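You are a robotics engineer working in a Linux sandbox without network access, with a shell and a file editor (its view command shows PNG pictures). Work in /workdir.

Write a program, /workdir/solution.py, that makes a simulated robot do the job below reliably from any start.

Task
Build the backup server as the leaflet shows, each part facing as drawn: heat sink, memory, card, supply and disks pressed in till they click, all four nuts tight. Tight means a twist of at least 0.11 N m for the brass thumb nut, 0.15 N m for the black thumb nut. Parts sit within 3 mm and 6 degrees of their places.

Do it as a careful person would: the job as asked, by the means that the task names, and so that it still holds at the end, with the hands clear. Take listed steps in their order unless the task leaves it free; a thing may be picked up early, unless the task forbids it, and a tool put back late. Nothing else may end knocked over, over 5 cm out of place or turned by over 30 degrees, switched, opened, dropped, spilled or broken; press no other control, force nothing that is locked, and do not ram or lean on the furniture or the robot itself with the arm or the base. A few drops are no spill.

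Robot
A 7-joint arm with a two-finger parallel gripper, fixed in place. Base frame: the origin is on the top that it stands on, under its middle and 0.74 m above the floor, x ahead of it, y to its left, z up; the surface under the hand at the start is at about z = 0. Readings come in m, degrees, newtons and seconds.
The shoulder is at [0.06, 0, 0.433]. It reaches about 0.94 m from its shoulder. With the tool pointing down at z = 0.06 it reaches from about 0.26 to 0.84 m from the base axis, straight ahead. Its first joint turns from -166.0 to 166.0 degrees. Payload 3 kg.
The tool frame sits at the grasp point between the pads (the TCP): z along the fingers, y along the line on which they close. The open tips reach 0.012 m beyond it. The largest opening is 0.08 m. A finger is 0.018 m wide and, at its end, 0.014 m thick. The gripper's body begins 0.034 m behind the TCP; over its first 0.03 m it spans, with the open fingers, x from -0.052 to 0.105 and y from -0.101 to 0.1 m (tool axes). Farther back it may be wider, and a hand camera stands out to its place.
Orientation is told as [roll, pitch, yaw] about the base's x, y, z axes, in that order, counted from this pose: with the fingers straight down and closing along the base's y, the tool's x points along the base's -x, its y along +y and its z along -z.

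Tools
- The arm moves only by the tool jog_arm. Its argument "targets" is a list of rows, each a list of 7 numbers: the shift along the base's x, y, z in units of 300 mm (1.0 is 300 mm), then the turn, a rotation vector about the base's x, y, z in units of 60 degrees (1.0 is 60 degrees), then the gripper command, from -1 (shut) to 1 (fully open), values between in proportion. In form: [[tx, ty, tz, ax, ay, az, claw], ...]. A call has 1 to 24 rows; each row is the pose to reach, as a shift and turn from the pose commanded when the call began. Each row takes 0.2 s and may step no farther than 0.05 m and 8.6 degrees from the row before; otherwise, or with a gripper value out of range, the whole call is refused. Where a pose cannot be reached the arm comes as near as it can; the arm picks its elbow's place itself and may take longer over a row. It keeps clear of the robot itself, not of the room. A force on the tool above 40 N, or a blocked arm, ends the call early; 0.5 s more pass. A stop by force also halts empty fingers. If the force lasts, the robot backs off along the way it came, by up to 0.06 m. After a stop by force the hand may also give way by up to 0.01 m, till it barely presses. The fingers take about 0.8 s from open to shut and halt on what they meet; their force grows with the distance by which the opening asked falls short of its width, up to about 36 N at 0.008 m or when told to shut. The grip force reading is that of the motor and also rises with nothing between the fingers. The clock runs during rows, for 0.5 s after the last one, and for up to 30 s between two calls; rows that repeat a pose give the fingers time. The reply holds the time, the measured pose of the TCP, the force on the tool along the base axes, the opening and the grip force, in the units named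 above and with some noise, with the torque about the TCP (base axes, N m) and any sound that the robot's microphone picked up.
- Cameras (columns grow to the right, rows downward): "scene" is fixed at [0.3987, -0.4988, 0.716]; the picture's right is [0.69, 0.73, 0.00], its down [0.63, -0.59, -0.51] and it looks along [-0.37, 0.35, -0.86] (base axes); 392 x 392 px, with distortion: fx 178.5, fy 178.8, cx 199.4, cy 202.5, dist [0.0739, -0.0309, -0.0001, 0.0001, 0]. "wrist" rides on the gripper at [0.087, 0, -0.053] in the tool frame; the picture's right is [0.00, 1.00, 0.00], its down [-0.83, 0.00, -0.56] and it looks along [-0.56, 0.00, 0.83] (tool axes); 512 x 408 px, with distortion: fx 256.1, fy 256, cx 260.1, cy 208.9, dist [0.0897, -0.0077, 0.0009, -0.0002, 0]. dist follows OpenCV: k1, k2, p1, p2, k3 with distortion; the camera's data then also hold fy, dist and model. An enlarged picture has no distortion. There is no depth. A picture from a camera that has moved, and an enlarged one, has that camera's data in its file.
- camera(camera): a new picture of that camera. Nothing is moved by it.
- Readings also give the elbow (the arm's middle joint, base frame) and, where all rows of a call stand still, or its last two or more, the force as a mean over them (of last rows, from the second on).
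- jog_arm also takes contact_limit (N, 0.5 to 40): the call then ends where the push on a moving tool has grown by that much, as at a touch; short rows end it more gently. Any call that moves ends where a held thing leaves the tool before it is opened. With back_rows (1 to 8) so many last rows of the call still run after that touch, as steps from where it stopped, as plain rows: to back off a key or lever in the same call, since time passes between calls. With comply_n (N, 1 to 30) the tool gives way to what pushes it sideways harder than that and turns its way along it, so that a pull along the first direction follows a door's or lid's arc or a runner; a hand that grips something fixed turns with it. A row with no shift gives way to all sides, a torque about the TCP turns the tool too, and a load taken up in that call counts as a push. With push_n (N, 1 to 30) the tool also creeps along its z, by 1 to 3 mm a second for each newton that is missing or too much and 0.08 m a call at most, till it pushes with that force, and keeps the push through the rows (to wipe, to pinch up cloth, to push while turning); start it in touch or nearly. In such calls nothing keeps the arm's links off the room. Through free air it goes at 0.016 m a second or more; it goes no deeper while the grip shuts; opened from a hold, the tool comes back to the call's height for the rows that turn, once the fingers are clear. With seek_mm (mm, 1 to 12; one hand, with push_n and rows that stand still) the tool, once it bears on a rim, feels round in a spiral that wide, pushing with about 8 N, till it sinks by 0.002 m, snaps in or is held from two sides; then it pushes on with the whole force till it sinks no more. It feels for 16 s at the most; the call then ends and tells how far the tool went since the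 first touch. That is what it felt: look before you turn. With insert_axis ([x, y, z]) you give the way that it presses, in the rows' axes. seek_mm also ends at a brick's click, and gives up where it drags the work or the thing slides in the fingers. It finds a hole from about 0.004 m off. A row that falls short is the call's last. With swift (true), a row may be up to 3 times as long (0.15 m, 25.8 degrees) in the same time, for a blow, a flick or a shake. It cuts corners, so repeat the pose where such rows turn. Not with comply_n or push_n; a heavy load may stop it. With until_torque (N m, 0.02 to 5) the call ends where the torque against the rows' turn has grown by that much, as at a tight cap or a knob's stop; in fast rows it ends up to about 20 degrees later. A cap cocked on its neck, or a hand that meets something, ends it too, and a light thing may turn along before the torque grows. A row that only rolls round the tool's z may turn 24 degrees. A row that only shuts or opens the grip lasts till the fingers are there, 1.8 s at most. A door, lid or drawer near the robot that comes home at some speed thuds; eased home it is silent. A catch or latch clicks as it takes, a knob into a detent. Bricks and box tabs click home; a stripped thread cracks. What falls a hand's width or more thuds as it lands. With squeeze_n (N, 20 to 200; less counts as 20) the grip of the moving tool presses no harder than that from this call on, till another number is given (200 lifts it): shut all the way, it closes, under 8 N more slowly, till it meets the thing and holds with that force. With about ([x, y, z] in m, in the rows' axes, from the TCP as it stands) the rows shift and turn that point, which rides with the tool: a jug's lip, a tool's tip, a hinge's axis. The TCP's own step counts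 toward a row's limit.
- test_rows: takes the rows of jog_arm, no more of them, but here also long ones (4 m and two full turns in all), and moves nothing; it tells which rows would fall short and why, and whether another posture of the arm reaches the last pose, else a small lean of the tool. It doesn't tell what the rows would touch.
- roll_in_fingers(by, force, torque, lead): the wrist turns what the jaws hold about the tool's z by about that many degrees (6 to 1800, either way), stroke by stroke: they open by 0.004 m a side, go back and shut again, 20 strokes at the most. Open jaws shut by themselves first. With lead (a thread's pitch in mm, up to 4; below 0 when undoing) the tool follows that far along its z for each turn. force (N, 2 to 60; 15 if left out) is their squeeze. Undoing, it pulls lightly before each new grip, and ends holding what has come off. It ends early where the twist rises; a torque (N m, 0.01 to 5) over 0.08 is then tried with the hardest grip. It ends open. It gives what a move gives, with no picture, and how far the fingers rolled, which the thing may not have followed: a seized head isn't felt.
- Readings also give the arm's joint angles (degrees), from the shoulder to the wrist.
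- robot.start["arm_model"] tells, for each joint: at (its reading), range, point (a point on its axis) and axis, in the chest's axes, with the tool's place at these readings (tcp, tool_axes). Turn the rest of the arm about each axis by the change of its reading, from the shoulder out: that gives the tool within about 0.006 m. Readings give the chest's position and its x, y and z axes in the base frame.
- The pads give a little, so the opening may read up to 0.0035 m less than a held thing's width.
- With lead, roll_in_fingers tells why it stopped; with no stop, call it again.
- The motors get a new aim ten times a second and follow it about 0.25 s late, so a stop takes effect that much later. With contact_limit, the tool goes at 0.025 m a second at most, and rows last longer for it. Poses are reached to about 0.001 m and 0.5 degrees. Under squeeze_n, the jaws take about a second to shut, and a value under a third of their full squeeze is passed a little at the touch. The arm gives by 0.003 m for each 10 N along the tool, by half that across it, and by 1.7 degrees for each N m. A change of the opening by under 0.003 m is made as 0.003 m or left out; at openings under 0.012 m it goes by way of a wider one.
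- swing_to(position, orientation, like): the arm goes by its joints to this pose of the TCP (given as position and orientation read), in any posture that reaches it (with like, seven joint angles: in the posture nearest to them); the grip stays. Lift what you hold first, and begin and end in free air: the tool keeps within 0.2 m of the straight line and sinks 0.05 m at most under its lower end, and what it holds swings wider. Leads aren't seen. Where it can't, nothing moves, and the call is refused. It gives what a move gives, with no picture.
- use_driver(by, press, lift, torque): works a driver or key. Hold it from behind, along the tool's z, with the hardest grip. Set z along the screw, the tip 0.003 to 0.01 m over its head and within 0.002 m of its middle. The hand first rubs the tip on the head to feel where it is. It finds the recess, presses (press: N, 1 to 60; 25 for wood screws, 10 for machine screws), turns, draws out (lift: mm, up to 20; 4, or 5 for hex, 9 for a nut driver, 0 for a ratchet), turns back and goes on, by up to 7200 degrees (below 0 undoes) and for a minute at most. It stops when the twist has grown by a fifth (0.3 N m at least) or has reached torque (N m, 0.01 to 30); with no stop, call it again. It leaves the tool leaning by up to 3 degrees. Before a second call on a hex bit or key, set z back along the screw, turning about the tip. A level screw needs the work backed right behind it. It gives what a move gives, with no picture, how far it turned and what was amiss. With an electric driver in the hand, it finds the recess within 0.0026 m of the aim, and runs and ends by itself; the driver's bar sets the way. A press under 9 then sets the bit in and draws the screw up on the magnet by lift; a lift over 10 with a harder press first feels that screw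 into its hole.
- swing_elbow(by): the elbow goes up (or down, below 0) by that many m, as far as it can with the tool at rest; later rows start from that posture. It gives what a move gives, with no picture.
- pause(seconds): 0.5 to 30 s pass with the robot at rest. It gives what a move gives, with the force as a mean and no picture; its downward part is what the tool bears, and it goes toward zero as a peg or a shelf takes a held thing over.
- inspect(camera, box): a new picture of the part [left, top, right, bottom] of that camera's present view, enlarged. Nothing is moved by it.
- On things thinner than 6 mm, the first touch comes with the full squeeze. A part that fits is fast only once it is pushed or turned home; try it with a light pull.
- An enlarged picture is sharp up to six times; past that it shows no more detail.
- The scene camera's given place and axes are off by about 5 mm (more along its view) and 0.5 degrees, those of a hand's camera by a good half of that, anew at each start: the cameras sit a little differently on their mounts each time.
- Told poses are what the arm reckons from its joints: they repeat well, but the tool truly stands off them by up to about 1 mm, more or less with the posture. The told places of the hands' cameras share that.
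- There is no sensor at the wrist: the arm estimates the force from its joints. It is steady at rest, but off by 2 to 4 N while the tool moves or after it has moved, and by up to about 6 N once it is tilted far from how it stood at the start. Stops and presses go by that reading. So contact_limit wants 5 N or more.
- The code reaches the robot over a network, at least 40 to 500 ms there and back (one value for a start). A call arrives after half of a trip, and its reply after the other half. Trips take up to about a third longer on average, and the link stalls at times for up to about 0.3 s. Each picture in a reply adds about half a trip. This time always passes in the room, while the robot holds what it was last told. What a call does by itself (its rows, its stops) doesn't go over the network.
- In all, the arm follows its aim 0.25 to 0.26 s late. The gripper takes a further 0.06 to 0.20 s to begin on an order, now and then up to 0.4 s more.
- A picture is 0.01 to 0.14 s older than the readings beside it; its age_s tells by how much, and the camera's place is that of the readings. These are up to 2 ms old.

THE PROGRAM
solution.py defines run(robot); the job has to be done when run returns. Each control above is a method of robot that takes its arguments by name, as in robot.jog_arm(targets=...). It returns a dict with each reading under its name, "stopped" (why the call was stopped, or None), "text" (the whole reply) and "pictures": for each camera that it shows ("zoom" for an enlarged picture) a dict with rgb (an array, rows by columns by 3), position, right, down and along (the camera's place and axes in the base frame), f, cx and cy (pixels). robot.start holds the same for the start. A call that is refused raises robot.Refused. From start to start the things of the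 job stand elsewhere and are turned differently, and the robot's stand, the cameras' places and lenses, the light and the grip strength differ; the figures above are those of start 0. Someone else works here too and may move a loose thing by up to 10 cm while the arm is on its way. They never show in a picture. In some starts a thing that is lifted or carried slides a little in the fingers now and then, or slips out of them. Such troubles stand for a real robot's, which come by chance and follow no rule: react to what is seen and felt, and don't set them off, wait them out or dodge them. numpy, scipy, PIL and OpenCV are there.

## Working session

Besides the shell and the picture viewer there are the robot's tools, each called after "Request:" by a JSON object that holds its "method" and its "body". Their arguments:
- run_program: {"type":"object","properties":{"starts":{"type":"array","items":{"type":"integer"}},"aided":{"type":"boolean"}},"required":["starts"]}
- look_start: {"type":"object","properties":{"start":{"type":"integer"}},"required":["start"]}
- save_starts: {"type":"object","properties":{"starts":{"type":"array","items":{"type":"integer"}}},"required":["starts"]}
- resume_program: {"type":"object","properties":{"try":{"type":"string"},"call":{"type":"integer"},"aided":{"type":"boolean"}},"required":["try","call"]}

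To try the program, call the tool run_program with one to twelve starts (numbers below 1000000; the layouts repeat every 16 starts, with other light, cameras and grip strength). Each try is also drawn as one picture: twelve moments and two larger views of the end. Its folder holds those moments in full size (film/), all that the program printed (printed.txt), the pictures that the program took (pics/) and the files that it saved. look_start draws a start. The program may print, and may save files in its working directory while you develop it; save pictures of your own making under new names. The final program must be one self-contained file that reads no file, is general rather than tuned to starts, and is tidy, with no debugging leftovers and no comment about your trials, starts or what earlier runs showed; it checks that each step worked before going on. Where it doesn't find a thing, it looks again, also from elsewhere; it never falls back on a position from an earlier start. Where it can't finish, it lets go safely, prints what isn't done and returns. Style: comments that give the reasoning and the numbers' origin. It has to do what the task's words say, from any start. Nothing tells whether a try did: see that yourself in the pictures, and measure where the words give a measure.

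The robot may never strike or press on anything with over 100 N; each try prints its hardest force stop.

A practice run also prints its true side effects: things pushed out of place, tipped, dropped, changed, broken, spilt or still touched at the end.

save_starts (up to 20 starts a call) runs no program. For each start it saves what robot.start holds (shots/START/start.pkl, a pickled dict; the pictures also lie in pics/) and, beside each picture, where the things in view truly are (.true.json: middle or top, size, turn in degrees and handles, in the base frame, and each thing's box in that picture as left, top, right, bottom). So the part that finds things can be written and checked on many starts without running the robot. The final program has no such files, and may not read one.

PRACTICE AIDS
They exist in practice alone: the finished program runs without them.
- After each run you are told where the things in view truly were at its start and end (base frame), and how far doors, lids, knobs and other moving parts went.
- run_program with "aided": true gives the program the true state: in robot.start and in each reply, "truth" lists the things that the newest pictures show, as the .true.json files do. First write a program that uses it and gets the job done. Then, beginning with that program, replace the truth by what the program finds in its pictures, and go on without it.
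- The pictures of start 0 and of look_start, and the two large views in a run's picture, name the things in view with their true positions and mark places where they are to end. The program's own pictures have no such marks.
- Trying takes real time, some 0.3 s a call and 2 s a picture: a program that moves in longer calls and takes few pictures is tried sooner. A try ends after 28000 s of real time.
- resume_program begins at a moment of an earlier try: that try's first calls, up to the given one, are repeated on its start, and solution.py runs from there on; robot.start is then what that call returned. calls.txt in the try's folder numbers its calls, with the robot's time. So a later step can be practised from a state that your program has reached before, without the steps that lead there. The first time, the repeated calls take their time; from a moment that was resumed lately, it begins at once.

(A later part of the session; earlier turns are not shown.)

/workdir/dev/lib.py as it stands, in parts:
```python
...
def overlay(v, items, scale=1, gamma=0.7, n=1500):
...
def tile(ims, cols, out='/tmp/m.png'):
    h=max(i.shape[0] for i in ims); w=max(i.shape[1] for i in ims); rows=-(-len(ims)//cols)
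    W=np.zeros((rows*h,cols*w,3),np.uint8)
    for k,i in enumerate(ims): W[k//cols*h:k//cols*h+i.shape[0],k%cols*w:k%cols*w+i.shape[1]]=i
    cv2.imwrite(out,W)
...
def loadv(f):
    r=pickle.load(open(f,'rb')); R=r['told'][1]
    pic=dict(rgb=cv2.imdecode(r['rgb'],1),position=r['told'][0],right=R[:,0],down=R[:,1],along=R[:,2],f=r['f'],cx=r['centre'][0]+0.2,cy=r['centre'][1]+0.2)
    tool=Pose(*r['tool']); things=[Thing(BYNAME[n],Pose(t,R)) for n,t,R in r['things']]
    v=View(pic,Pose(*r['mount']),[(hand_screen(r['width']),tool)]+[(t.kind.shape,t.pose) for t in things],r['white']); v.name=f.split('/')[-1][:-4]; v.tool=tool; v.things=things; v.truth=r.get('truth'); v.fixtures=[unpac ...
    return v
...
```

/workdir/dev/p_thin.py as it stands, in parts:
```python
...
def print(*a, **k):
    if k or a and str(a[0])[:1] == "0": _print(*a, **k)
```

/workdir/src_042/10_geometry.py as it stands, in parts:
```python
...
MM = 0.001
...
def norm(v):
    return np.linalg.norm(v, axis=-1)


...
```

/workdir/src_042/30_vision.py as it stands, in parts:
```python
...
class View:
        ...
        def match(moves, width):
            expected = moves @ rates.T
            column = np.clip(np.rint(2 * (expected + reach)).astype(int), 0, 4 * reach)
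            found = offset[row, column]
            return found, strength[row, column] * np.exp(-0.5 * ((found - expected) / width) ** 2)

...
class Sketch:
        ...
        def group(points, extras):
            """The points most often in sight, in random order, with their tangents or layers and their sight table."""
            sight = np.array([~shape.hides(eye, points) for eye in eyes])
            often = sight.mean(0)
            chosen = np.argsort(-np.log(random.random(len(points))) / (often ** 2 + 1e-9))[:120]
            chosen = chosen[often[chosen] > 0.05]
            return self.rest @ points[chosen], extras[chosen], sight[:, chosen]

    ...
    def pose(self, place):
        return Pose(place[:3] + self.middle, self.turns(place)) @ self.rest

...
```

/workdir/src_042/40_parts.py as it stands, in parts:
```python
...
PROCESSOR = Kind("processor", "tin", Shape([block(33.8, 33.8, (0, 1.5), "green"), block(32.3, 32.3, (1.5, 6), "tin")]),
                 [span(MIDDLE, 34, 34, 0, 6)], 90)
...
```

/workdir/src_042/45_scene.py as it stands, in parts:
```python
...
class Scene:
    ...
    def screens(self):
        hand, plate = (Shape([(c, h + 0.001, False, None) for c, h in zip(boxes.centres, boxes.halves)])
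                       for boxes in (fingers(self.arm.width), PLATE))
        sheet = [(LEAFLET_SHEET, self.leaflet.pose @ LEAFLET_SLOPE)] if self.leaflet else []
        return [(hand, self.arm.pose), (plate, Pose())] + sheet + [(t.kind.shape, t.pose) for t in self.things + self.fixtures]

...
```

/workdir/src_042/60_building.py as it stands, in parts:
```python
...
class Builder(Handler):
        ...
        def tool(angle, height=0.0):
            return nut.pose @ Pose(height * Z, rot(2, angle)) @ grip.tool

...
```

```bash
cd /workdir && n=$(grep -n "^STEP 3" runs/042_start73/log.txt | cut -d: -f1); tail -n +$n runs/042_start73/log.txt | grep -v "settle\|examine\|edges\|unfold\|^swing\|check \|depth" | cut -c1-170 | head -120
```

```text
STEP 3 processor
choose processor 2.67 cost 1.52 width 33.80 lean -16 yaw -178 764
pick processor off plan [ 1.06 -0.34  0.53] [ 0.06 -0.    0.07]
  gripped 31.60 [-0.59 -0.23  0.03]
  load v097 0.46 [0.43 0.35 0.29] [ 0.15 -0.55 -0.17]
  slid 0.70 [-1.03  0.91 -9.34] [ -0.08 -27.14   0.32]
  slid 0.74 [-0.94  0.91 -9.68] [ -0.09 -28.32   0.36]
  base v098 0.67 0.67 [-0.18  0.69 -0.33] [-0.03 -0.25  0.03]
TROUBLE 752 the processor has slid in the fingers
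  load v099 0.69 [-0.14  0.07  0.11] [ 0.05 -0.13 -0.26]
  lowered [0.23 0.29 0.39] [1.5 1.7 1. ]
choose processor 0.83 cost 1.22 width 33.80 lean -12 yaw -178 664
choose processor 0.68 cost 1.52 width 33.80 lean -16 yaw -178 664
pick processor off plan [ 3.86  1.66 -0.3 ] [-0.29  0.17  0.13]
  gripped 31.60 [-0.19  0.32 -0.09]
  load v101 0.53 [1.59 0.06 0.36] [ 0.1  -0.63 -0.11]
  slid 0.65 [-0.51  0.79 -8.58] [  0.02 -24.02   0.03]
  slid 0.69 [ 0.32  0.72 -9.21] [  0.05 -27.3   -0.02]
  base v102 0.68 0.68 [ 0.23  0.15 -0.12] [-0.01 -0.02 -0.02]
TROUBLE 814 the processor has slid in the fingers
  load v103 0.73 [-0.97  0.01  0.24] [-0.01  0.   -0.03]
  lowered [ 0.39  0.14 -0.27] [ 1.3  0.3 -0.7]
choose processor 0.12 cost 1.22 width 33.80 lean -12 yaw -178 624
choose processor -0.06 cost 1.52 width 33.80 lean -16 yaw -178 624
pick processor off plan [4.34 1.26 0.53] [-0.07  0.17  0.65]
  gripped 31.60 [ 0.68  0.02 -0.25]
  load v105 0.45 [ 0.69 -0.57  0.24] [ 0.32 -0.65  0.2 ]
  slid 0.61 [ 5.14 -0.6  -5.05] [  0.11 -24.54   0.5 ]
  slid 0.70 [-0.93  0.96 -9.39] [  0.63 -27.05  -1.01]
  base v106 0.68 0.68 [-0.44 -0.25  0.14] [-0.01  0.02  0.  ]
TROUBLE 908 the processor has slid in the fingers
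  load v107 0.78 [-1.21 -0.04 -0.03] [ 0.1  -0.07 -0.59]
  lowered [0.21 0.14 0.15] [0.9 0.5 1.6]
choose processor 4.94 cost 0.00 width 33.80 lean 0 yaw -180 8
pick processor off plan [ 4.94  1.32 -0.19] [-0.27 -0.08  2.45]
  gripped 32.30 [ 0.07  0.12 -0.5 ]
  load v109 0.71 [1.34 0.14 0.8 ] [-0.29 -0.89  0.28]
  lowered [0.37 0.14 0.41] [-1.4  0.7  0.3]
choose processor 5.05 cost 0.00 width 33.80 lean 0 yaw -90 8
pick processor off plan [-0.1   0.35 -0.11] [-0.01 -0.17  0.3 ]
  gripped 31.80 [-0.44 -0.07  0.21]
  load v111 0.73 [0.95 0.18 0.97] [-0.28 -0.55  0.13]
  lowered [-0.31 -0.1   0.89] [-1.3  0.3  2. ]
choose processor 5.32 cost 0.00 width 33.80 lean 0 yaw 0 4
pick processor off plan [ 0.12 -0.11 -0.7 ] [ 0.02  0.09 -0.11]
  gripped 31.70 [0.56 0.02 0.13]
  load v113 0.67 [ 1.18 -0.09  0.62] [ 0.09 -0.32  0.02]
  lowered [0.51 0.3  0.06] [-0.4  0.3  0.5]
choose processor 5.07 cost 0.00 width 33.80 lean 0 yaw 90 8
pick processor off plan [-0.6  -0.04 -0.17] [-0.03 -0.19  0.12]
  gripped 31.80 [-0.2  -0.05  0.12]
  load v115 0.68 [0.36 0.21 0.81] [ 0.06 -0.52 -0.05]
  lowered [0.15 0.4  0.6 ] [ 0.2 -0.4  1.5]
choose processor 4.68 cost 0.00 width 33.80 lean 0 yaw 90 179
pick processor off plan [-0.77 -0.21 -0.04] [ 0.2  -0.22  0.04]
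  gripped 31.80 [-0.18 -0.23 -0.14]
  load v117 0.71 [ 0.76 -0.47  0.43] [-0.23 -0.59  0.11]
  lowered [-0.07 -0.25  0.17] [-1.4 -0.2  0. ]
shove processor [280.38 362.56  21.89] [ 50.56 -42.42   0.  ] False 0 0
  shoved [330.8 320.4  22.1] [-1.6  1.2 -0.9] None
TROUBLE 1104 the processor had to be moved to get a grip on it
  closer v118 2 0.08 0.06 [314. 334.  11.] -90 0
 hunch v120 processor 0.82 [356. 323.  11.] 0 4
  closer v128 2 0.75 0.75 [356. 323.  13.] 1 1
  closer v128 2 0.75 0.75 [356. 323.  12.] 1 3
  closer v128 2 0.75 0.75 [356. 323.  13.] 1 1
choose processor 5.36 cost 0.00 width 33.80 lean 0 yaw -180 7
pick processor off plan [-0.66  0.7  -1.83] [-0.46 -0.87 -0.1 ]
  gripped 31.80 [-0.03  0.35  0.54]
TROUBLE 1151 the part slipped out of the fingers
 hunch v131 processor 0.83 [356. 324.  12.] -91 5
  closer v139 2 0.75 0.75 [357. 323.  12.] 90 1
  closer v139 2 0.76 0.76 [357. 323.  12.] -90 0
  closer v139 2 0.76 0.76 [357. 323.  12.] -90 1
choose processor 5.34 cost 0.00 width 33.80 lean 0 yaw 90 7
pick processor off plan [-0.5   0.32  0.13] [-1.98 -0.45  0.03]
  gripped 31.80 [ 0.86 -0.1   0.32]
  load v142 0.72 [ 0.14  0.67 -0.11] [0.35 0.34 0.41]
  lowered [-0.13  0.42  1.45] [-0.1  0.2  0.4]
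choose processor 5.32 cost 0.00 width 33.80 lean 0 yaw 0 5
pick processor off plan [-0.15  0.68 -0.87] [-0.28 -0.07 -0.43]
  gripped 31.80 [-0.28 -0.82  0.54]
  load v144 0.62 [0.74 0.32 0.43] [ 0.51 -0.33  0.06]
  lowered [-0.33  0.19  0.55] [-2.2 -0.5  0.8]
choose processor 5.05 cost 0.00 width 33.80 lean 0 yaw -90 8
pick processor off plan [ 0.88  0.12 -0.6 ] [-0.1  -0.25  0.08]
  gripped 32.40 [0.14 0.03 0.07]
  load v146 0.56 [-0.52 -0.32  1.49] [2.7  0.13 2.72]
  slid 0.72 [0.83 0.1  2.64] [ 5.29 -0.55  0.33]
  slid 0.73 [0.81 0.09 2.62] [ 5.25 -0.54  0.38]
  slid 0.73 [0.85 0.11 2.66] [ 5.28 -0.57  0.35]
  lowered [0.21 0.17 0.73] [0.  0.5 2.3]
choose processor 5.31 cost 0.00 width 33.80 lean 0 yaw -180 4
pick processor off plan [-0.02 -0.29 -0.66] [ 0.11 -0.09 -0.17]
  gripped 31.70 [0.15 0.51 0.74]
  load v148 0.71 [ 1.34 -0.3   1.15] [-0.07 -0.79 -0.12]
  lowered [-0.55  0.31  0.43] [-0.3  0.7  1.7]
choose processor 4.39 cost 0.20 width 33.80 lean 0 yaw -90 382
pick processor off plan [ 0.07 -0.44 -0.33] [0.17 0.08 0.19]
  gripped 31.80 [0.06 0.11 0.42]
  load v150 0.66 [-0.35  0.43  1.04] [-0.04  0.11 -0.11]
  lowered [ 0.29 -0.13  0.25] [-2.9  0.1  2.6]
shove processor [348.1  362.69  21.98] [-50.56 -42.42   0.  ] False 0 0
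  shoved [297.9 320.9  22.4] [-0.2  0.1  0.6] None
TROUBLE 1333 the processor had to be moved to get a grip on it
  closer v151 2 0.05 0.04 [314. 334.  12.] 0 0
 hunch v153 processor 0.84 [272. 317.  11.] -90 3
  closer v161 2 0.79 0.79 [273. 317.  12.] 90 3
  closer v161 2 0.76 0.76 [273. 317.  12.] -90 0
  closer v161 2 0.75 0.75 [273. 317.  12.] -90 2
choose processor 5.22 cost 0.00 width 33.80 lean 0 yaw 90 5
pick processor off plan [-0.16 -0.31 -0.25] [ 1.96 -0.7  -0.2 ]
  gripped 31.80 [ 0.35 -0.04  0.13]
  load v164 0.67 [-0.4  -0.45  0.  ] [-0.02 -0.11  0.9 ]
  lowered [0.08 0.09 0.61] [-0.7 -0.6  2.2]
choose processor 5.32 cost 0.00 width 33.80 lean 0 yaw 0 4
pick processor off plan [-0.37 -0.06 -0.09] [-0.03  0.12 -0.38]
  gripped 31.70 [ 0.18 -0.42  0.1 ]
TROUBLE 1410 the part slipped out of the fingers
 hunch v166 processor 0.80 [143. 356.  16.] -13 24
```

```bash
cd /workdir && export OPENBLAS_NUM_THREADS=1; cat > /tmp/t.py <<'E'
exec(open('/workdir/dev/lib.py').read())
ims=[]
for n in (96,97,99,109):
    v=loadv(f'/workdir/runs/042_start73/v{n:03d}.pkl'); t=next(t for t in v.things if t.kind is PROCESSOR)
    tr=[x for x in v.truth if x['name']=='processor']
    print(n,'believed',(t.middle/MM).round(1),round(t.pose.tilt),'true',[(x['centre'],x['tilt'],x['yaw']) for x in tr],'tool',(v.tool.t/MM).round(1),round(math.degrees(math.acos(-v.tool.R[2,2]))))
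    v.screens=v.screens[:1]; ims.append(overlay(v,[(PROCESSOR.shape,t.pose)],1,0.8,300))
tile(ims,2)
E
python3 /tmp/t.py
```

```text
Traceback (most recent call last):
  File "/tmp/t.py", line 5, in <module>
    tr=[x for x in v.truth if x['name']=='processor']
                   ^^^^^^^
TypeError: 'NoneType' object is not iterable
```

View /tmp/m.png

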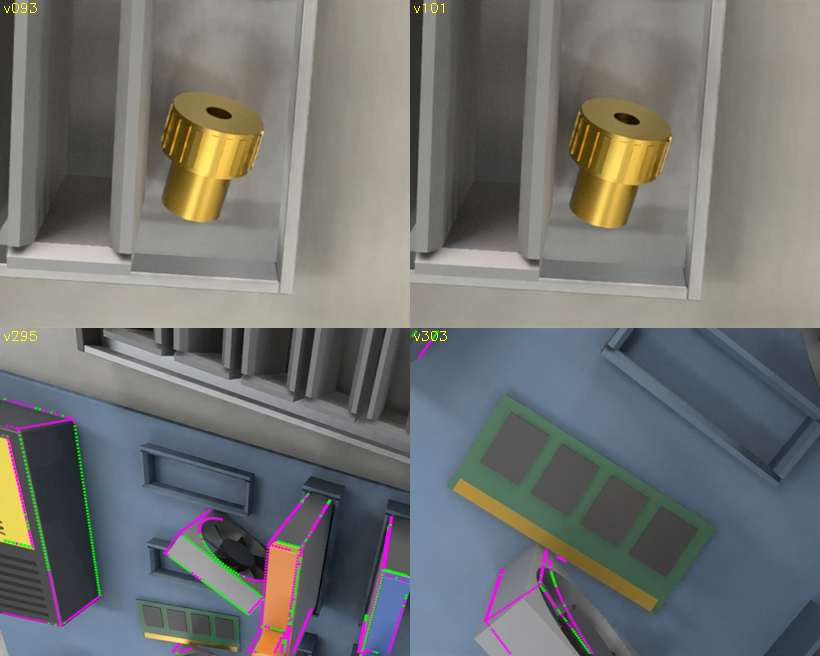

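```bash
cd /workdir && export OPENBLAS_NUM_THREADS=1; cat > /tmp/t.py <<'E'
exec(open('/workdir/dev/lib.py').read())
ims=[]
for n in (97,99,101,109):
    v=loadv(f'/workdir/runs/042_start73/v{n:03d}.pkl'); t=next(t for t in v.things if t.kind is PROCESSOR)
    print(n,'believed',(t.middle/MM).round(1),round(t.pose.tilt),'tool',(v.tool.t/MM).round(1),round(math.degrees(math.acos(-v.tool.R[2,2]))))
    v.screens=v.screens[:1]; ims.append(overlay(v,[(PROCESSOR.shape,t.pose)],1,0.8,300))
tile(ims,2)
E
python3 /tmp/t.py; sed -n '/^def fit/,/^def calibrate/p' src/30_vision.py
```

```text
97 believed [196.4  -6.3  46.2] 0 tool [198.7  -5.7  59.7] 16
99 believed [ 136.9 -298.    62.7] 0 tool [ 149.9 -290.2   81.3] 44
101 believed [196.5  -5.6  45.7] 0 tool [199.   -5.1  59.1] 16
109 believed [158.6 364.2  31. ] 0 tool [158.7 364.2  41.3] 0
def fit(shape, guess, views, spread, pivot=None, count=400):
    """The pose near a guess at which a shape's edges lie on the pictures' edges, and the share of them that do.

    `spread` tells how far the guess may be off (one sigma): mm along and degrees about the pivot's axes.
    """
    spread = np.array(spread, float) * [MM, MM, MM, 1, 1, 1]
    pivot = pivot or Pose(shape.middle)
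    random = np.random.default_rng(0)
    change, share = np.zeros(6), 0.0  # in units of the spread
    for scatter, tries, widths in ((1, 600, (4, 3, 2, 1.5, 1)), (0.2, 60, (2, 1.5, 1, 0.8)), (0, 1, (1, 0.8, 0.8))):
        pose = nudged(guess, pivot, change * spread)
        steps = [nudged(guess, pivot, (change + 0.01 * e) * spread) for e in np.eye(6)]
        samples = []
        for view in views:
            points, tangents = along(*view.edge_samples(shape, pose, count // len(views)))
            if len(points):
                pixels, normals = view.project(pose @ points), view.normals(pose @ points, tangents @ pose.R.T)
                rates = np.stack([((view.project(p @ points) - pixels) * normals).sum(1) / 0.01 for p in steps], 1)
                samples.append((view, pixels, normals, rates))
        if sum(len(s[1]) for s in samples) < 12:
            return guess, 0.0
        rates = np.concatenate([s[3] for s in samples])
        reach = int(np.clip(3 * scatter * np.percentile(norm(rates), 80), 0, 70)) + 4
        offset, strength = map(np.concatenate, zip(*(v.nearest_edges(p, n, reach) for v, p, n, _ in samples)))
        row = np.arange(len(rates))
        products = (rates[:, :, None] * rates[:, None]).reshape(-1, 36)
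        # The few short edges across a long part tell as much about its place as the many along it.
        balance = np.concatenate([(n @ np.linalg.inv(n.T @ n / len(n) + 0.1 * np.eye(2)) * n).sum(1) for _, _, n, _ in samples])

        def match(moves, width):
            expected = moves @ rates.T
            column = np.clip(np.rint(2 * (expected + reach)).astype(int), 0, 4 * reach)
            found = offset[row, column]
            return found, strength[row, column] * np.exp(-0.5 * ((found - expected) / width) ** 2)

        # Thin walls give many parallel edges to lock on wrongly, so many starts compete and the worse half drops out.
        moves = random.normal(0, 1, (tries, 6)) * scatter * np.linspace(0, 1.5, tries)[:, None] ** 0.5
        trust = 150 / max(len(rates), 60)  # neighbouring samples err together: all count as some 40 at half a pixel
        for width in widths:
            for _ in range(2):
                found, weight = match(moves, width)
                weight = weight * trust / width ** 2
                moves = np.linalg.solve((weight @ products).reshape(-1, 6, 6) + np.eye(6),
                                        ((weight * found) @ rates - change)[..., None])[..., 0]
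            shares = match(moves, min(width, 1.5))[1] @ balance / balance.sum()
            order = np.argsort(0.004 * norm(change + moves) ** 2 - shares)[:len(moves) // 2 + 1]
            moves, share = moves[order], shares[order[0]]
        change = change + moves[0]
    return nudged(guess, pivot, change * spread).squared(), share


def calibrate(shape, guess, views):
```

View /tmp/m.png

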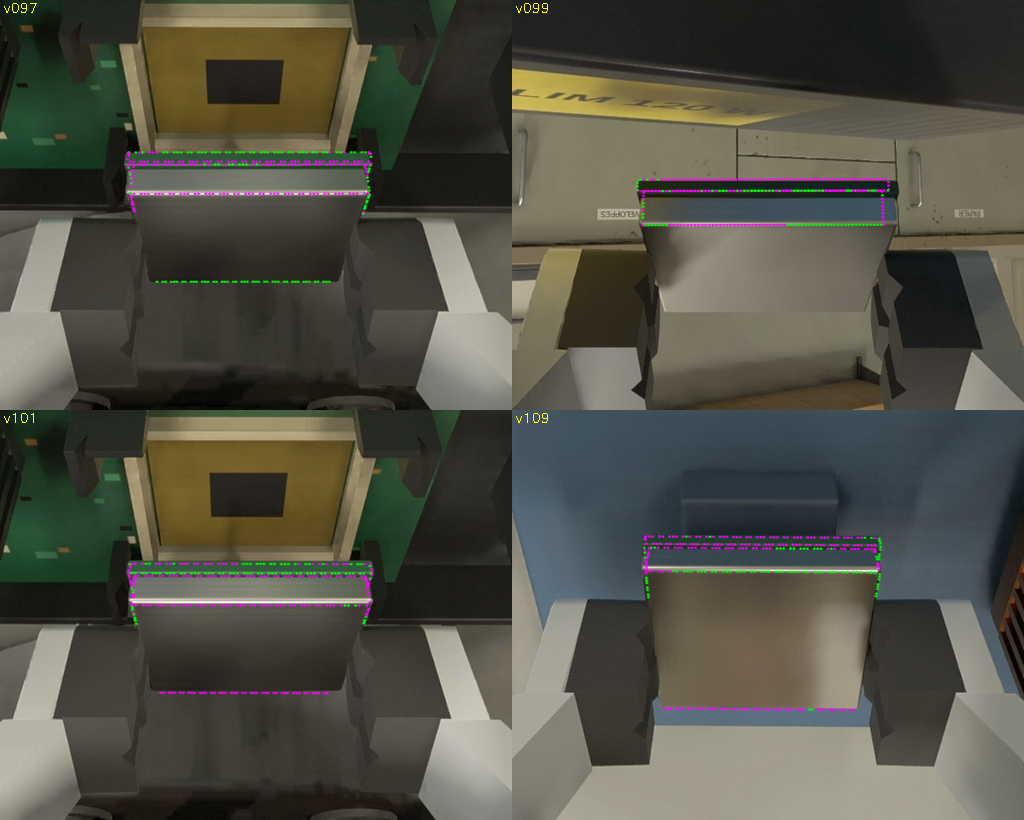

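```bash
cd /workdir && cat > dev/slides.py <<'E'
import glob,re,sys
for f in sorted(glob.glob('/workdir/runs/04[0-9]_*/log.txt')+glob.glob('/workdir/runs/039_*/log.txt')):
    L=open(f).read().split('\n'); kind=''
    for i,l in enumerate(L):
        m=re.match(r'choose (.*?) -?\d',l); kind=m.group(1) if m else kind
        if l.startswith('  load'):
            j=i+1
            while L[j].startswith('  slid'): j+=1
            num=lambda s:[float(x) for x in re.findall(r'-?\d+\.?\d*(?:e-?\d+)?',s)]
            if j>i+1:
                a=num(L[j-1])
                if max(map(abs,a[1:4]))>3 or max(map(abs,a[4:]))>5:
                    nxt=next(x for x in L[j:] if x.startswith(('  lowered','TROUBLE','  felt')))
                    print(f.split('/')[-2].replace('_start','/'),l.split()[1],kind[:6],l.split()[2],'->',a[0],[round(x) for x in a[1:]],nxt.strip()[:42])
E
python3 dev/slides.py; sed -n '/def in_sight/,/def edge_samples/p' src/30_vision.py; sed -n '/def edge_samples/,/def normals/p' src/30_vision.py | head -24;  sed -n '/^def spaced/,/^class/p' src/30_vision.py | head -24
```

```text
039/18 v238 power  0.47 -> 0.76 [-1, -1, -5, 0, 0, 0] lowered [0.23 0.07 1.77] [-0.7  1.7 -2.6]
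039/20 v105 proces 0.32 -> 0.69 [1, 0, 2, -5, -1, -2] TROUBLE 558 the processor has slid in the 
039/20 v115 heat s 0.56 -> 0.85 [0, 0, -5, 1, 0, 0] lowered [-0.17 -0.25  1.26] [-0.9  0.9  0.
039/20 v139 fan 0.37 -> 0.82 [0, 0, -7, 0, 0, 0] lowered [0.19 0.35 0.07] [-1.6  1.2  1.5]
039/20 v172 orange 0.43 -> 0.79 [-1, 0, -5, 0, 0, 0] lowered [-0.18 -0.03  1.24] [1.  1.6 0.5]
039/22 v132 fan 0.42 -> 0.8 [0, 0, -4, 0, 0, 0] lowered [ 0.61 -0.12  0.01] [ 1.3 -0.1  1.
039/23 v162 fan 0.07 -> 0.82 [-13, 1, -7, 0, 1, 0] lowered [-0.21 -0.37  0.63] [ 0.9 -0.8  1.
039/23 v294 orange 0.47 -> 0.75 [-6, -1, 8, -1, 4, 0] TROUBLE 1649 the orange disk has slid in t
039/23 v306 blue d 0.54 -> 0.8 [-4, -1, 9, -1, 2, 1] lowered [-0.25 -0.02 -0.21] [3.3 0.1 1.4]
039/23 v310 blue d 0.44 -> 0.77 [-4, 6, 6, 4, 2, 0] lowered [-0.16  0.89  0.33] [0.1 2.5 5.1]
039/25 v043 mainbo 0.36 -> 0.7 [0, -1, -4, -4, 0, 0] lowered [ 0.11 -0.03  0.24] [-1.1  0.7 -0.
039/25 v109 heat s 0.61 -> 0.72 [0, -1, -2, -7, 0, -1] lowered [-0.21  0.07  1.23] [ 1.   1.1 -0.
039/25 v111 heat s 0.58 -> 0.74 [0, -8, -5, -18, -1, 0] TROUBLE 1532 the heat sink has slid in the
039/25 v227 blue d 0.50 -> 0.79 [0, 17, 1, 10, 0, 1] lowered [-1.61  0.92 52.83] [ 1.7 -1.1 -2.
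039/25 v229 blue d 0.23 -> 0.82 [0, 36, 8, 23, 0, 1] TROUBLE 2592 the arm stopped on its way: o
039/25 v231 blue d 0.48 -> 0.72 [0, 13, 0, 8, 0, 0] lowered [ 0.18  0.12 54.87] [ 0.2  1.5 -5.
039/25 v233 blue d 0.47 -> 0.8 [0, 35, 6, 21, 0, 0] TROUBLE 2655 the blue disk has slid in the
040/37 v072 brass  0.22 -> 0.55 [-13, 3, -4, 0, 0, -11] lowered [ 0.36 -0.   -4.06] [-0.2 -0.1  1.
040/40 v087 memory 0.18 -> 0.59 [1, 0, -6, 0, 0, 0] lowered [-0.4   0.24  7.96] [-0.1 -1.   2.
040/41 v083 proces 0.47 -> 0.7 [-1, -1, -8, 0, -25, 0] TROUBLE 722 the processor has slid in the 
040/41 v085 proces 0.52 -> 0.67 [5, 0, 8, 0, 25, 1] lowered [0.27 0.31 1.09] [-1.7 -2.3  3.3]
040/41 v087 proces 0.50 -> 0.78 [1, -1, -9, 0, 26, 0] TROUBLE 792 the processor has slid in the 
040/46 v081 brass  0.25 -> 0.78 [-4, 0, 0, 0, 0, -20] lowered [0.22 0.03 0.82] [-1.3 -1.   1.2]
041/48 v063 mainbo 0.28 -> 0.59 [-1, 0, -4, 0, 5, 0] lowered [-0.53  0.26  0.28] [-0.7 -0.2  0.
041/48 v156 memory 0.37 -> 0.52 [1, -9, 3, -22, -1, 4] lowered [-0.02 -0.02  0.88] [ 0.  -1.9  0.
041/53 v074 mainbo 0.29 -> 0.59 [1, 0, -5, 0, 0, 0] lowered [0.51 0.18 0.13] [ 0.9 -0.2  2.3]
041/53 v154 card 0.52 -> 0.67 [1, -6, -2, -6, 0, 0] lowered [ 0.76 -0.49  7.91] [ 2.4 -0.8  2.
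041/54 v088 proces 0.29 -> 0.52 [0, -6, -22, -2, -1, 0] lowered [ 0.41 -0.21 -1.13] [1.6 0.5 1.7]
042/66 v113 fan 0.46 -> 0.61 [1, 0, -6, 0, 0, 0] lowered [ 0.05 -0.28  1.16] [0.3 0.6 1.1]
042/71 v237 proces 0.57 -> 0.67 [2, 0, -5, 0, -21, 1] TROUBLE 997 the processor has slid in the 
042/71 v239 proces 0.48 -> 0.66 [-8, 0, -15, 0, -7, 0] lowered [-0.19  0.07 -3.52] [ 0.7 -1.5  1.
042/71 v479 blue d 0.53 -> 0.68 [0, 13, 1, 8, 0, 0] lowered [ 0.42  1.42 53.32] [ 0.7 -3.9 -0.
042/71 v481 blue d 0.25 -> 0.73 [0, 41, 9, 26, 0, 1] TROUBLE 2276 the arm stopped on its way: o
042/71 v483 blue d 0.41 -> 0.64 [0, 13, 1, 8, 0, -1] lowered [-1.07  0.09 56.65] [ 1.  -3.5 -0.
042/71 v485 blue d 0.41 -> 0.63 [-1, 36, 8, 23, 1, 1] TROUBLE 2527 the blue disk has slid in the
042/71 v523 blue d 0.56 -> 0.63 [-1, -1, 3, -2, 0, 0] lowered [0.21 0.03 1.79] [ 0.2 -1.4  2.8]
042/73 v046 mainbo 0.34 -> 0.71 [1, -1, -4, -4, 0, 0] TROUBLE 105 the mainboard has slid in the 
042/73 v097 proces 0.46 -> 0.74 [-1, 1, -10, 0, -28, 0] TROUBLE 752 the processor has slid in the 
042/73 v101 proces 0.53 -> 0.69 [0, 1, -9, 0, -27, 0] TROUBLE 814 the processor has slid in the 
042/73 v105 proces 0.45 -> 0.7 [-1, 1, -9, 1, -27, -1] TROUBLE 908 the processor has slid in the 
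042/73 v146 proces 0.56 -> 0.73 [1, 0, 3, 5, -1, 0] lowered [0.21 0.17 0.73] [0.  0.5 2.3]
042/75 v210 black  0.39 -> 0.66 [1, 0, 0, 0, -7, 0] lowered [ 0.35 -0.19 -0.36] [-2.7 -3.4 -1.
    def in_sight(self, shape, pose, points):
        """Which points of a placed shape this picture shows."""
        seen = self.shows(self.project(pose @ points))
        seen[seen] = ~shape.hides(pose.inv @ self.camera.t, points[seen])
        for screen, place in self.screens:
            if screen is not shape or norm(place.t - pose.t) > 0.006:
                seen[seen] = ~screen.hides(place.inv @ self.camera.t, (place.inv @ pose) @ points[seen])
        return seen

    def cover(self, shape, pose):
        """The share of a shape's edges that is neither out of the picture nor behind something else."""
        points = along(shape.lines, *spaced(shape.lines, norm(shape.lines[:, 1] - shape.lines[:, 0]).sum() / 300))[0]
        return self.in_sight(shape, pose, points).sum() / max((~shape.hides(pose.inv @ self.camera.t, points)).sum(), 1)

    def edge_samples(self, shape, pose, count):
    def edge_samples(self, shape, pose, count):
        """About so many places on the shape's edges that are in sight, as `spaced` gives them, and the lines."""
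        lines = shape.outline(pose.inv @ self.camera.t)
        pixel = norm(pose @ shape.middle - self.camera.t) / self.f
        index, share = spaced(lines, max(3 * pixel, norm(lines[:, 1] - lines[:, 0]).sum() / (8 * count)))
        points, tangents = along(lines, index, share)
        # An edge that points at the camera is too short in the picture to tell anything.
        seen = abs((unit(points - pose.inv @ self.camera.t) * tangents).sum(1)) < 0.96
        seen[seen] = self.in_sight(shape, pose, points[seen])
        chosen = np.flatnonzero(seen)
        chosen = chosen[np.linspace(0, len(chosen) - 1, min(count, len(chosen))).astype(int)]
        return lines, index[chosen], share[chosen]

    def normals(self, points, tangents):
def spaced(lines, spacing):
    """Evenly spaced places along line segments: the segment's index and the share of its length."""
    lengths = norm(lines[:, 1] - lines[:, 0]) + 1e-9
    ends = np.cumsum(lengths)
    places = np.arange(spacing / 2, ends[-1], spacing)
    index = np.searchsorted(ends, places)
    return index, 1 - (ends[index] - places) / lengths[index]


def along(lines, index, share):
    way = lines[index, 1] - lines[index, 0]
    return lines[index, 0] + share[:, None] * way, unit(way)


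# Hue (degrees), saturation and brightness of each material, as seen against the table's own grey in varied light.
ANY_HUE, DIRECTIONS = (-180, 180), 8
COLOURS = {"brass": ((34, 50), (0.4, 1), (0.3, 9)), "yellow": ((44, 54), (0.4, 1), (0.5, 9)),
           "orange": ((14, 27), (0.55, 1), (0.4, 9)), "copper": ((12, 30), (0.5, 1), (0.15, 9)),
           "red": ((-14, 5), (0.35, 1), (0.2, 9)), "green": ((130, 180), (0.25, 1), (0.1, 1)),
           "blue": ((219, 232), (0.5, 1), (0.35, 9)), "black": (ANY_HUE, (0, 0.3), (0, 0.5)),
           "graphite": (ANY_HUE, (0, 0.3), (0, 0.72)), "dark": (ANY_HUE, (0, 0.2), (0, 0.45)), "grey": (ANY_HUE, (0, 0.17), (0.15, 1.2)),
           "steel": (ANY_HUE, (0, 0.2), (0.2, 9)), "pale": (ANY_HUE, (0, 0.18), (0.65, 9)), "tin": (ANY_HUE, (0, 0.24), (0.4, 9)),
           "mat": ((203, 219), (0.25, 0.65), (0.3, 1.3)), "ground": (ANY_HUE, (0, 0.15), (0.5, 9))}
LAYERS = {colour: DIRECTIONS + i for i, colour in enumerate(COLOURS)}
```

```bash
cd /workdir && export OPENBLAS_NUM_THREADS=1; n=$(grep -n "load v479" runs/042_start71/log.txt | cut -d: -f1); sed -n "$((n-8)),$((n+44))p" runs/042_start71/log.txt | grep -v "settle\|examine\|edges\|unfold\|^swing\|check " | cut -c1-150; cat > /tmp/t.py <<'E'
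exec(open('/workdir/dev/lib.py').read())
ims=[]
for run,n in (('042_start71',479),('042_start71',481),('042_start71',483),('039_start25',227)):
    v=loadv(f'/workdir/runs/{run}/v{n:03d}.pkl'); t=min(v.things[1:],key=lambda t:norm(t.middle-v.tool.t)); 
    print(n,'believed',(t.middle/MM).round(1),round(t.pose.tilt),'tool',(v.tool.t/MM).round(1),round(math.degrees(math.acos(-v.tool.R[2,2]))))
    v.screens=v.screens[:1]; ims.append(overlay(v,[(t.kind.shape,t.pose)],1,0.8,300))
tile(ims,2)
E
python3 /tmp/t.py
```

```text
choose blue disk 5.77 cost 0.20 width 69.70 lean 0 yaw 180 8
pick blue disk off plan [-1.45 -0.49 -0.09] [-0.1   0.01  0.41]
  gripped 69.90 [-0.57 -0.17 -0.52]
  load v479 0.53 [1.67 6.74 0.17] [ 4.26 -1.33  2.02]
  slid 0.68 [-0.47 13.18  1.05] [ 7.58 -0.09  0.37]
  slid 0.68 [-0.45 13.14  1.06] [ 7.54 -0.13  0.42]
  slid 0.68 [-0.48 13.26  0.94] [ 7.73 -0.07  0.37]
  slid 0.68 [-0.48 13.29  1.03] [ 7.67 -0.09  0.37]
  depth -0.89 0.46
  base v480 0.25 0.42 [-0.1  13.2   0.29] [-0.12 -0.18  0.74]
  lowered [ 0.42  1.42 53.32] [ 0.7 -3.9 -0.3]
  felt [ 3.46  1.03 45.71] [ 0.27 -3.15  7.79] of: [210.0, -170.0] the tool went since the first touch: [-0.0005, 0.0013, -0.0032] chest position: [-0
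  load v481 0.25 [ 2.35 -0.25  1.34] [ 0.55 -0.44 -1.07]
  slid 0.62 [ 0.67 39.18  9.15] [25.36 -0.53  2.31]
  slid 0.68 [ 0.5  40.14  9.59] [25.38 -0.1   0.39]
  slid 0.72 [ 0.42 40.58  8.9 ] [25.52 -0.06  0.48]
  slid 0.72 [ 0.43 40.55  8.89] [25.51 -0.05  0.42]
  slid 0.73 [ 0.42 40.58  8.91] [25.52 -0.08  0.56]
  depth -1.74 0.45
  base v482 0.51 0.51 [-0.13 -0.12 -0.15] [-0.03 -0.16  0.  ]
TROUBLE 2276 the arm stopped on its way: out of reach
  load v483 0.41 [-1.2   2.98  0.85] [1.09 0.64 0.76]
  slid 0.63 [ 0.59 11.94  0.8 ] [ 7.79 -0.36  0.24]
  slid 0.63 [ 0.55 12.03  0.81] [ 7.86 -0.34  0.37]
  slid 0.64 [ 0.3  13.49  0.85] [ 8.18 -0.22 -0.89]
  depth -0.47 0.46
  base v484 0.52 0.52 [-0.7  -0.34 -0.02] [ 0.04 -0.15 -0.23]
  lowered [-1.07  0.09 56.65] [ 1.  -3.5 -0.9]
  felt [ 5.17  2.45 47.44] [ 0.82 -2.85  7.3 ] 01, -0.0, 0.433] chest axes: [[1.0, 0.0, 0.0], [0.0, 1.0, 0.0], [0.0, 0.0, 1.0]] stops so far: 3, the h
  load v485 0.41 [0.95 0.62 2.36] [0.98 0.04 0.18]
  slid 0.59 [-0.3  37.34  7.82] [23.29  0.1   0.02]
  slid 0.61 [-0.67 35.6   7.68] [22.75  0.59  0.95]
479 believed [292.6 -88.1 154. ] 0 tool [291.8 -88.4 187.7] 1
481 believed [290.3 -70.2 132.2] 2 tool [288.1 -70.6 165.8] 6
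483 believed [294.  -74.1 154.3] 1 tool [291.9 -74.3 188.9] 32
227 believed [ 280.1 -154.5  150.7] 1 tool [ 279.1 -154.3  184.9] 0
```

View /tmp/m.png

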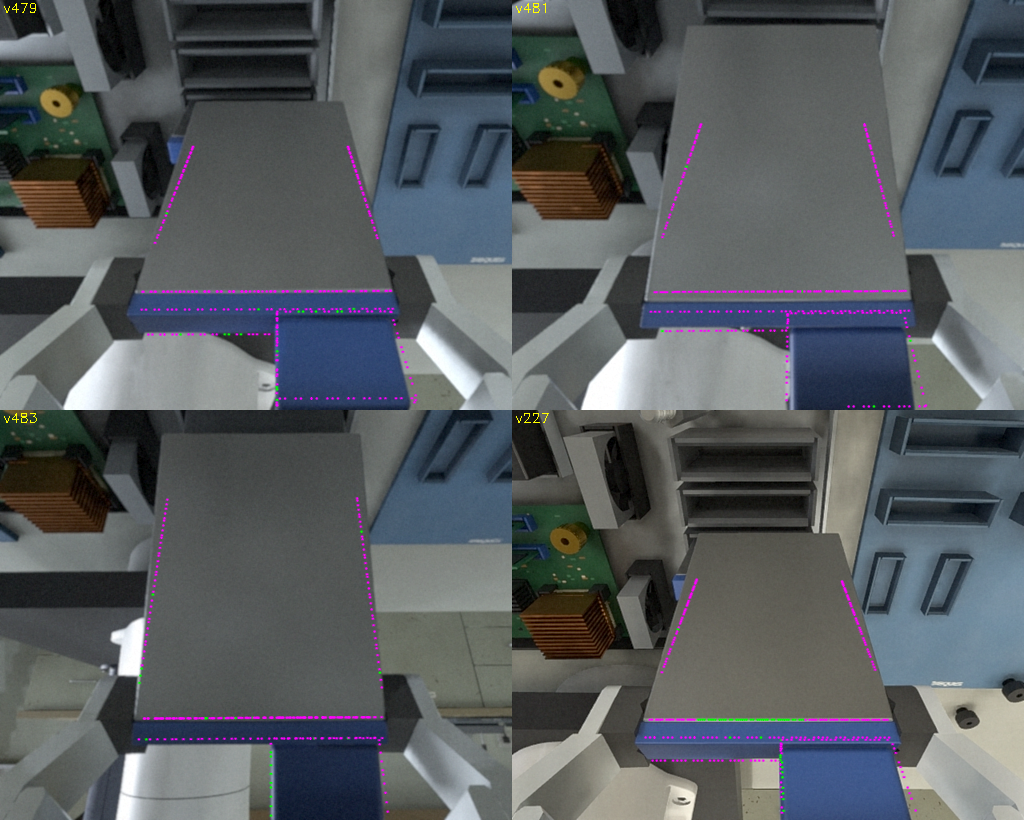

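```bash
cd /workdir && n=$(grep -n " v479$" runs/042_start71/trace.txt | cut -d: -f1); sed -n "$((n-32)),$((n+8))p" runs/042_start71/trace.txt | grep -v test_rows | sed 's/ T \[[^]]*\]//; s/roll:.*//; s/mean force[^/]*//' | cut -c1-190; n=$(grep -n "load v479" runs/042_start71/log.txt | cut -d: -f1); sed -n "$((n-30)),$((n))p" runs/042_start71/log.txt | grep -v "settle\|examine\|edges\|check " | cut -c1-130
```

```text
2231 swing_to 0 {} t 3861.3 [ 398.6 -268.3  238.7] [2.6, 20.4, 149.5] F [1.2, -1.7, 1.5] w 0.0788 0.0 q [ -86    3   38  159  -44   -3 -154] | stops so far: 3, the hardest at 41 N
2232 swing_to 0 {} t 3862.3 [ 379.1 -292.2  233.4] [3.1, 19.3, 147.5] F [2.1, -2.0, 1.2] w 0.0788 0.1 q [ -88    4   36  158  -44   -2 -156] | stops so far: 3, the hardest at 41 N
2233 swing_to 0 {} t 3863.8 [ 353.4 -246.8  187.4] [3.5, 5.1, 169.9] F [1.6, -3.0, 2.1] w 0.0788 0.1 q [ -90    8   42  161  -34    9 -185] | stops so far: 3, the hardest at 41 N
2234 swing_to 0 {} t 3864.9 [ 340.6 -224.1  172.1] [0.0, 0.1, -180.0] F [1.7, -2.1, 2.4] w 0.0788 0.1 q [ -94   10   47  161  -31   14 -196] | stops so far: 3, the hardest at 41 N
2236 jog_arm 3 {} t 3866.3 [ 341.1 -223.8  151.6] [0.0, 0.1, 179.9] F [1.1, -2.5, 2.9] w 0.0788 0.1 q [ -84   15   35  159  -44   12 -187] | 
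2237 v478
2238 jog_arm 5 {} t 3870.3 [ 340.3 -224.4  122.4] [0.0, 0.1, 179.9] F [1.3, -1.4, 1.9] w 0.0788 0.0 q [ -75   21   23  155  -58    9 -176] | 
2239 jog_arm 7 {'contact_limit': 7} t 3872.3 [ 339.4 -224.5  101.4] [0.0, 0.1, 179.9] F [1.7, -2.6, 2.1] w 0.0788 0.0 q [ -69   25   16  152  -66    7 -168] | 
2240 jog_arm 2 {} t 3874.1 [ 339.3 -224.7  101.4] [-0.1, 0.1, -179.7] F [1.9, -2.6, 2.2] w 0.0699 39.4 q [ -69   25   16  152  -66    7 -169] | / 
2241 jog_arm 7 {} t 3876.1 [ 339.1 -224.8  126.6] [0.0, 0.1, -179.7] F [1.5, -1.7, -1.2] w 0.0699 40.2 q [ -76   20   24  156  -56   10 -178] | 
2243 jog_arm 5 {} t 3878.2 [ 338.8 -224.9  176.5] [0.0, 0.1, -179.7] F [0.3, -2.1, -0.4] w 0.0699 40.3 q [ -96    8   50  162  -27   14 -200] | / 
2250 swing_to 0 {} t 3881.6 [ 381.5 -200.2  199.9] [9.5, 6.1, -176.0] F [1.2, -2.5, -0.6] w 0.0699 39.9 q [ -66    3   26  162  -47    5 -178] | stops so far: 3, the hardest at 41 N
2251 swing_to 0 {} t 3883.1 [ 416.1 -284.6  212.7] [6.8, 17.3, 159.5] F [1.2, -0.9, -0.5] w 0.0699 40.3 q [ -62   11   13  151  -58    0 -150] | stops so far: 3, the hardest at 41 N
2252 swing_to 0 {} t 3884.2 [ 419.  -306.   214.1] [5.3, 19.5, 153.5] F [1.0, -0.8, 0.3] w 0.0699 39.7 q [ -65   13   14  148  -63   -1 -141] | stops so far: 3, the hardest at 41 N
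2253 swing_to 0 {} t 3885.8 [ 315.3 -383.   242.6] [8.8, 24.6, 138.4] F [2.0, -3.0, 0.5] w 0.0699 39.7 q [ -54    8  -15  146  -93   -5 -111] | stops so far: 3, the hardest at 41 N
2254 swing_to 0 {} t 3887.4 [ 186.9 -416.4  271. ] [6.8, 28.1, 120.4] F [0.9, -1.8, 0.0] w 0.0699 40.2 q [ -45    3  -41  146 -118   -8  -84] | stops so far: 3, the hardest at 41 N
2255 swing_to 0 {} t 3888.8 [  91.8 -412.5  281.5] [3.5, 28.3, 106.8] F [1.8, -1.3, 0.1] w 0.0699 40.6 q [ -49   -1  -49  145 -136  -11  -65] | stops so far: 3, the hardest at 41 N
2256 swing_to 0 {} t 3890.4 [ 267.6 -279.4  228.8] [2.2, 15.4, 142.5] F [1.7, -2.2, 0.9] w 0.0699 40.0 q [ -26    6  -37  146 -150  -16  -53] | stops so far: 3, the hardest at 41 N
2257 swing_to 0 {} t 3892.4 [ 311.2 -107.7  190.1] [-0.3, 1.2, 176.9] F [0.5, -1.1, 0.2] w 0.0699 40.0 q [   8   13  -39  149 -154  -21  -51] | stops so far: 3, the hardest at 41 N
2258 swing_to 0 {} t 3893.3 [309.1 -95.  188.2] [-0.4, -0.1, 179.8] F [1.4, -2.6, 0.5] w 0.0699 39.5 q [  11   14  -39  150 -155  -22  -50] | stops so far: 3, the hardest at 41 N
2260 jog_arm 2 {} t 3894.5 [292.8 -88.3 188.5] [-0.1, 0.6, 179.9] F [6.2, -5.2, 0.9] w 0.0699 39.9 q [  12   11  -40  153 -157  -19  -49] | 
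2261 jog_arm 5 {'contact_limit': 7} t 3895.9 [292.5 -87.5 182.3] [-0.2, 0.7, 179.9] F [3.3, -1.8, 0.6] w 0.0699 39.7 q [  10   12  -38  154 -155  -18  -52] | 
2262 jog_arm 2 {} t 3896.9 [291.8 -88.4 187.7] [-0.4, 0.5, 180.0] F [5.1, -3.5, 0.2] w 0.0699 39.9 q [  11   11  -40  153 -157  -20  -50] | 
2263 v479
2264 v480
2265 jog_arm 5 {} t 3908.6 [291.5 -76.1 162.3] [-0.3, -7.3, -180.0] F [8.5, -5.9, 5.4] w 0.0699 39.8 q [  17   22  -41  149 -150  -24  -52] | 
2266 jog_arm 2 {} t 3909.7 [291.4 -76.  162.1] [-0.3, -7.2, -180.0] F [9.7, -6.0, 7.0] w 0.0699 40.4 q [  17   22  -41  149 -149  -24  -52] | 
2267 jog_arm 2 {} t 3910.7 [290.  -75.7 161.6] [-0.3, -7.2, -180.0] F [9.8, -4.5, 7.1] w 0.0699 40.6 q [  17   22  -41  149 -149  -24  -52] | 
2268 jog_arm 2 {} t 3911.8 [290.  -75.3 161.3] [-0.1, -7.1, 180.0] F [10.7, -6.5, 7.4] w 0.0699 39.5 q [  17   22  -41  150 -149  -23  -52] | 
2269 jog_arm 2 {} t 3912.8 [290.  -75.3 161.2] [-0.2, -7.1, 180.0] F [10.9, -5.9, 6.9] w 0.0699 39.5 q [  17   22  -41  150 -149  -23  -52] | 
2270 jog_arm 2 {} t 3913.9 [289.9 -74.7 161. ] [-0.1, -7.1, 180.0] F [10.6, -6.4, 7.3] w 0.0699 40.0 q [  17   22  -41  150 -149  -23  -52] | 
2271 jog_arm 17 {'contact_limit': 7} t 3915.2 [290.5 -73.7 155.4] [-0.4, -7.3, -179.9] F [0.7, -3.9, -0.3] w 0.0699 40.5 q [  15   23  -40  149 -148  -23  -53] | 
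  closer v452 2 0.23 0.19 [284. -82. 145.] -88 165
  closer v452 2 0.67 0.00 [292. -74.  69.] -90 0
  closer v452 2 0.66 0.00 [292. -74.  68.] -90 0
swing [ -68.   11.   61.  154.  143.  -31. -206.] 6
swing [-82. -45.  74. 166.  45.  67. -38.] 6
swing [  54.   21.  -91.  154. -155.  -28.   68.] 6
swing [-31. -18. -22. 173. -36.  28. -58.] 6
swing [ -50.   -5.   48.  156. -165.  -18.  -19.] 0
choose blue disk 5.77 cost 0.20 width 69.70 lean 0 yaw 180 8
swing [ -64.   -8.   59.  158. -153.  -19.  -33.] 6
pick blue disk off plan [-1.45 -0.49 -0.09] [-0.1   0.01  0.41]
  gripped 69.90 [-0.57 -0.17 -0.52]
swing [ -96.    8.   50.  162.  -27.   14. -200.] 6
  load v479 0.53 [1.67 6.74 0.17] [ 4.26 -1.33  2.02]
```

```bash
cd /workdir && n=$(grep -n " v227$" runs/039_start25/trace.txt | cut -d: -f1); sed -n "$((n-22)),$((n+6))p" runs/039_start25/trace.txt | grep -v test_rows | sed 's/ T \[[^]]*\]//; s/roll:.*//; s/mean force[^/]*//' | cut -c1-190; grep -A6 "load v227" runs/039_start25/log.txt | grep base | cut -c1-100; grep -h "choose.*disk" runs/04[02]_*/log.txt | awk '{print $8,$10}' | sort | uniq -c
```

```text
2559 jog_arm 2 {} t 3169.1 [ 385.5 -274.9  101.8] [0.1, -0.2, -179.6] F [0.1, 1.2, -1.2] w 0.07 34.1 q [ -70   29   21  144  -50   14 -183] | / 
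2560 jog_arm 6 {} t 3171.0 [ 386.1 -274.7  126.4] [0.1, -0.2, -179.6] F [-0.8, 2.3, -4.5] w 0.07 34.0 q [ -75   25   27  146  -45   16 -188] | 
2562 jog_arm 5 {} t 3173.1 [ 385.5 -274.7  176.4] [0.1, -0.2, -179.6] F [-0.1, -0.8, -4.3] w 0.07 34.2 q [ -86   16   40  149  -31   21 -198] | / 
2569 swing_to 0 {} t 3176.2 [ 442.  -232.5  253.4] [8.4, -1.6, -170.9] F [-2.0, -1.5, -4.1] w 0.07 34.2 q [ -84    1   53  150  -19   27 -204] | stops so far: 3, the hardest at 51 N
2570 swing_to 0 {} t 3178.5 [ 367.4 -370.3  267.6] [20.8, 4.2, 177.1] F [0.1, -0.2, -3.2] w 0.07 34.4 q [ -90    3   37  149  -48   15 -185] | stops so far: 3, the hardest at 51 N
2571 swing_to 0 {} t 3179.8 [ 358.4 -379.   268.3] [21.8, 4.4, 176.2] F [1.2, 0.8, -3.6] w 0.07 34.1 q [ -91    3   36  148  -51   15 -183] | stops so far: 3, the hardest at 51 N
2572 swing_to 0 {} t 3182.1 [ 381.7 -352.   254.6] [21.9, 14.1, 173.1] F [0.5, 0.2, -2.8] w 0.07 33.9 q [ -70    5   14  148  -75    6 -153] | stops so far: 3, the hardest at 51 N
2573 swing_to 0 {} t 3183.6 [ 379.6 -305.5  230.1] [15.1, 19.5, 168.7] F [0.5, -1.9, -1.8] w 0.07 33.9 q [ -51    8   -5  147 -100   -3 -122] | stops so far: 3, the hardest at 51 N
2574 swing_to 0 {} t 3185.2 [ 343.7 -259.4  208.3] [5.8, 17.0, 163.2] F [-0.9, -1.0, -2.5] w 0.07 34.0 q [ -31   10  -26  147 -120  -12  -96] | stops so far: 3, the hardest at 51 N
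2575 swing_to 0 {} t 3186.6 [ 288.7 -235.2  204.2] [1.5, 8.8, 157.3] F [0.6, -1.4, -4.2] w 0.07 34.5 q [ -14   12  -43  147 -142  -20  -68] | stops so far: 3, the hardest at 51 N
2576 swing_to 0 {} t 3187.9 [ 293.6 -164.6  189. ] [-0.1, -0.2, -178.8] F [-1.9, -0.6, -4.4] w 0.07 34.0 q [  -1   16  -41  146 -153  -24  -68] | stops so far: 3, the hardest at 51 N
2578 jog_arm 3 {} t 3189.3 [ 279.5 -154.   189.5] [0.3, 0.6, -178.8] F [6.0, -2.6, -3.6] w 0.07 34.2 q [   0   13  -42  150 -154  -21  -67] | 
2579 jog_arm 5 {'contact_limit': 7} t 3191.1 [ 279.3 -153.5  173.5] [0.3, 0.5, -178.5] F [2.3, 0.8, -3.8] w 0.07 33.8 q [  -6   16  -37  150 -149  -19  -73] | 
2580 jog_arm 2 {} t 3192.2 [ 279.1 -154.3  184.9] [0.3, 0.4, -178.5] F [0.5, 1.7, -4.5] w 0.07 33.7 q [  -2   14  -41  150 -153  -21  -69] | 
2581 v227
2582 v228
2583 jog_arm 5 {} t 3201.8 [ 281.4 -143.6  163.1] [0.2, -9.5, -178.5] F [6.5, -0.8, 0.2] w 0.07 33.4 q [   9   27  -45  144 -150  -27  -63] | 
2584 jog_arm 2 {} t 3202.9 [ 279.2 -142.7  162.9] [0.3, -9.4, -178.5] F [7.7, -1.7, -1.0] w 0.07 33.2 q [   9   26  -45  145 -151  -26  -63] | 
2585 jog_arm 2 {} t 3204.0 [ 278.8 -142.5  162.7] [0.2, -9.2, -178.5] F [9.5, 0.3, 1.9] w 0.07 33.9 q [   9   26  -45  145 -150  -26  -64] | 
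2586 jog_arm 2 {} t 3205.1 [ 277.1 -142.3  162.2] [0.3, -9.4, -178.5] F [8.4, -0.7, 1.0] w 0.07 34.1 q [   9   26  -45  145 -150  -26  -64] | 
2587 jog_arm 17 {'contact_limit': 7} t 3206.5 [ 275.9 -141.6  155.8] [0.1, -9.4, -178.3] F [1.7, -1.1, -2.8] w 0.07 33.5 q [   7   27  -44  146 -150  -25  -65] | 
  base v228 0.31 0.57 [ 0.76 10.86  0.43] [-0.07  0.06  0.51]
      1 29.40 -8
     47 29.40 0
      1 29.40 44
      1 29.40 48
      2 29.40 8
      6 69.70 -4
      5 69.70 -8
     67 69.70 0
      1 69.70 8
      1 71.00 -60
      1 72.42 86
```

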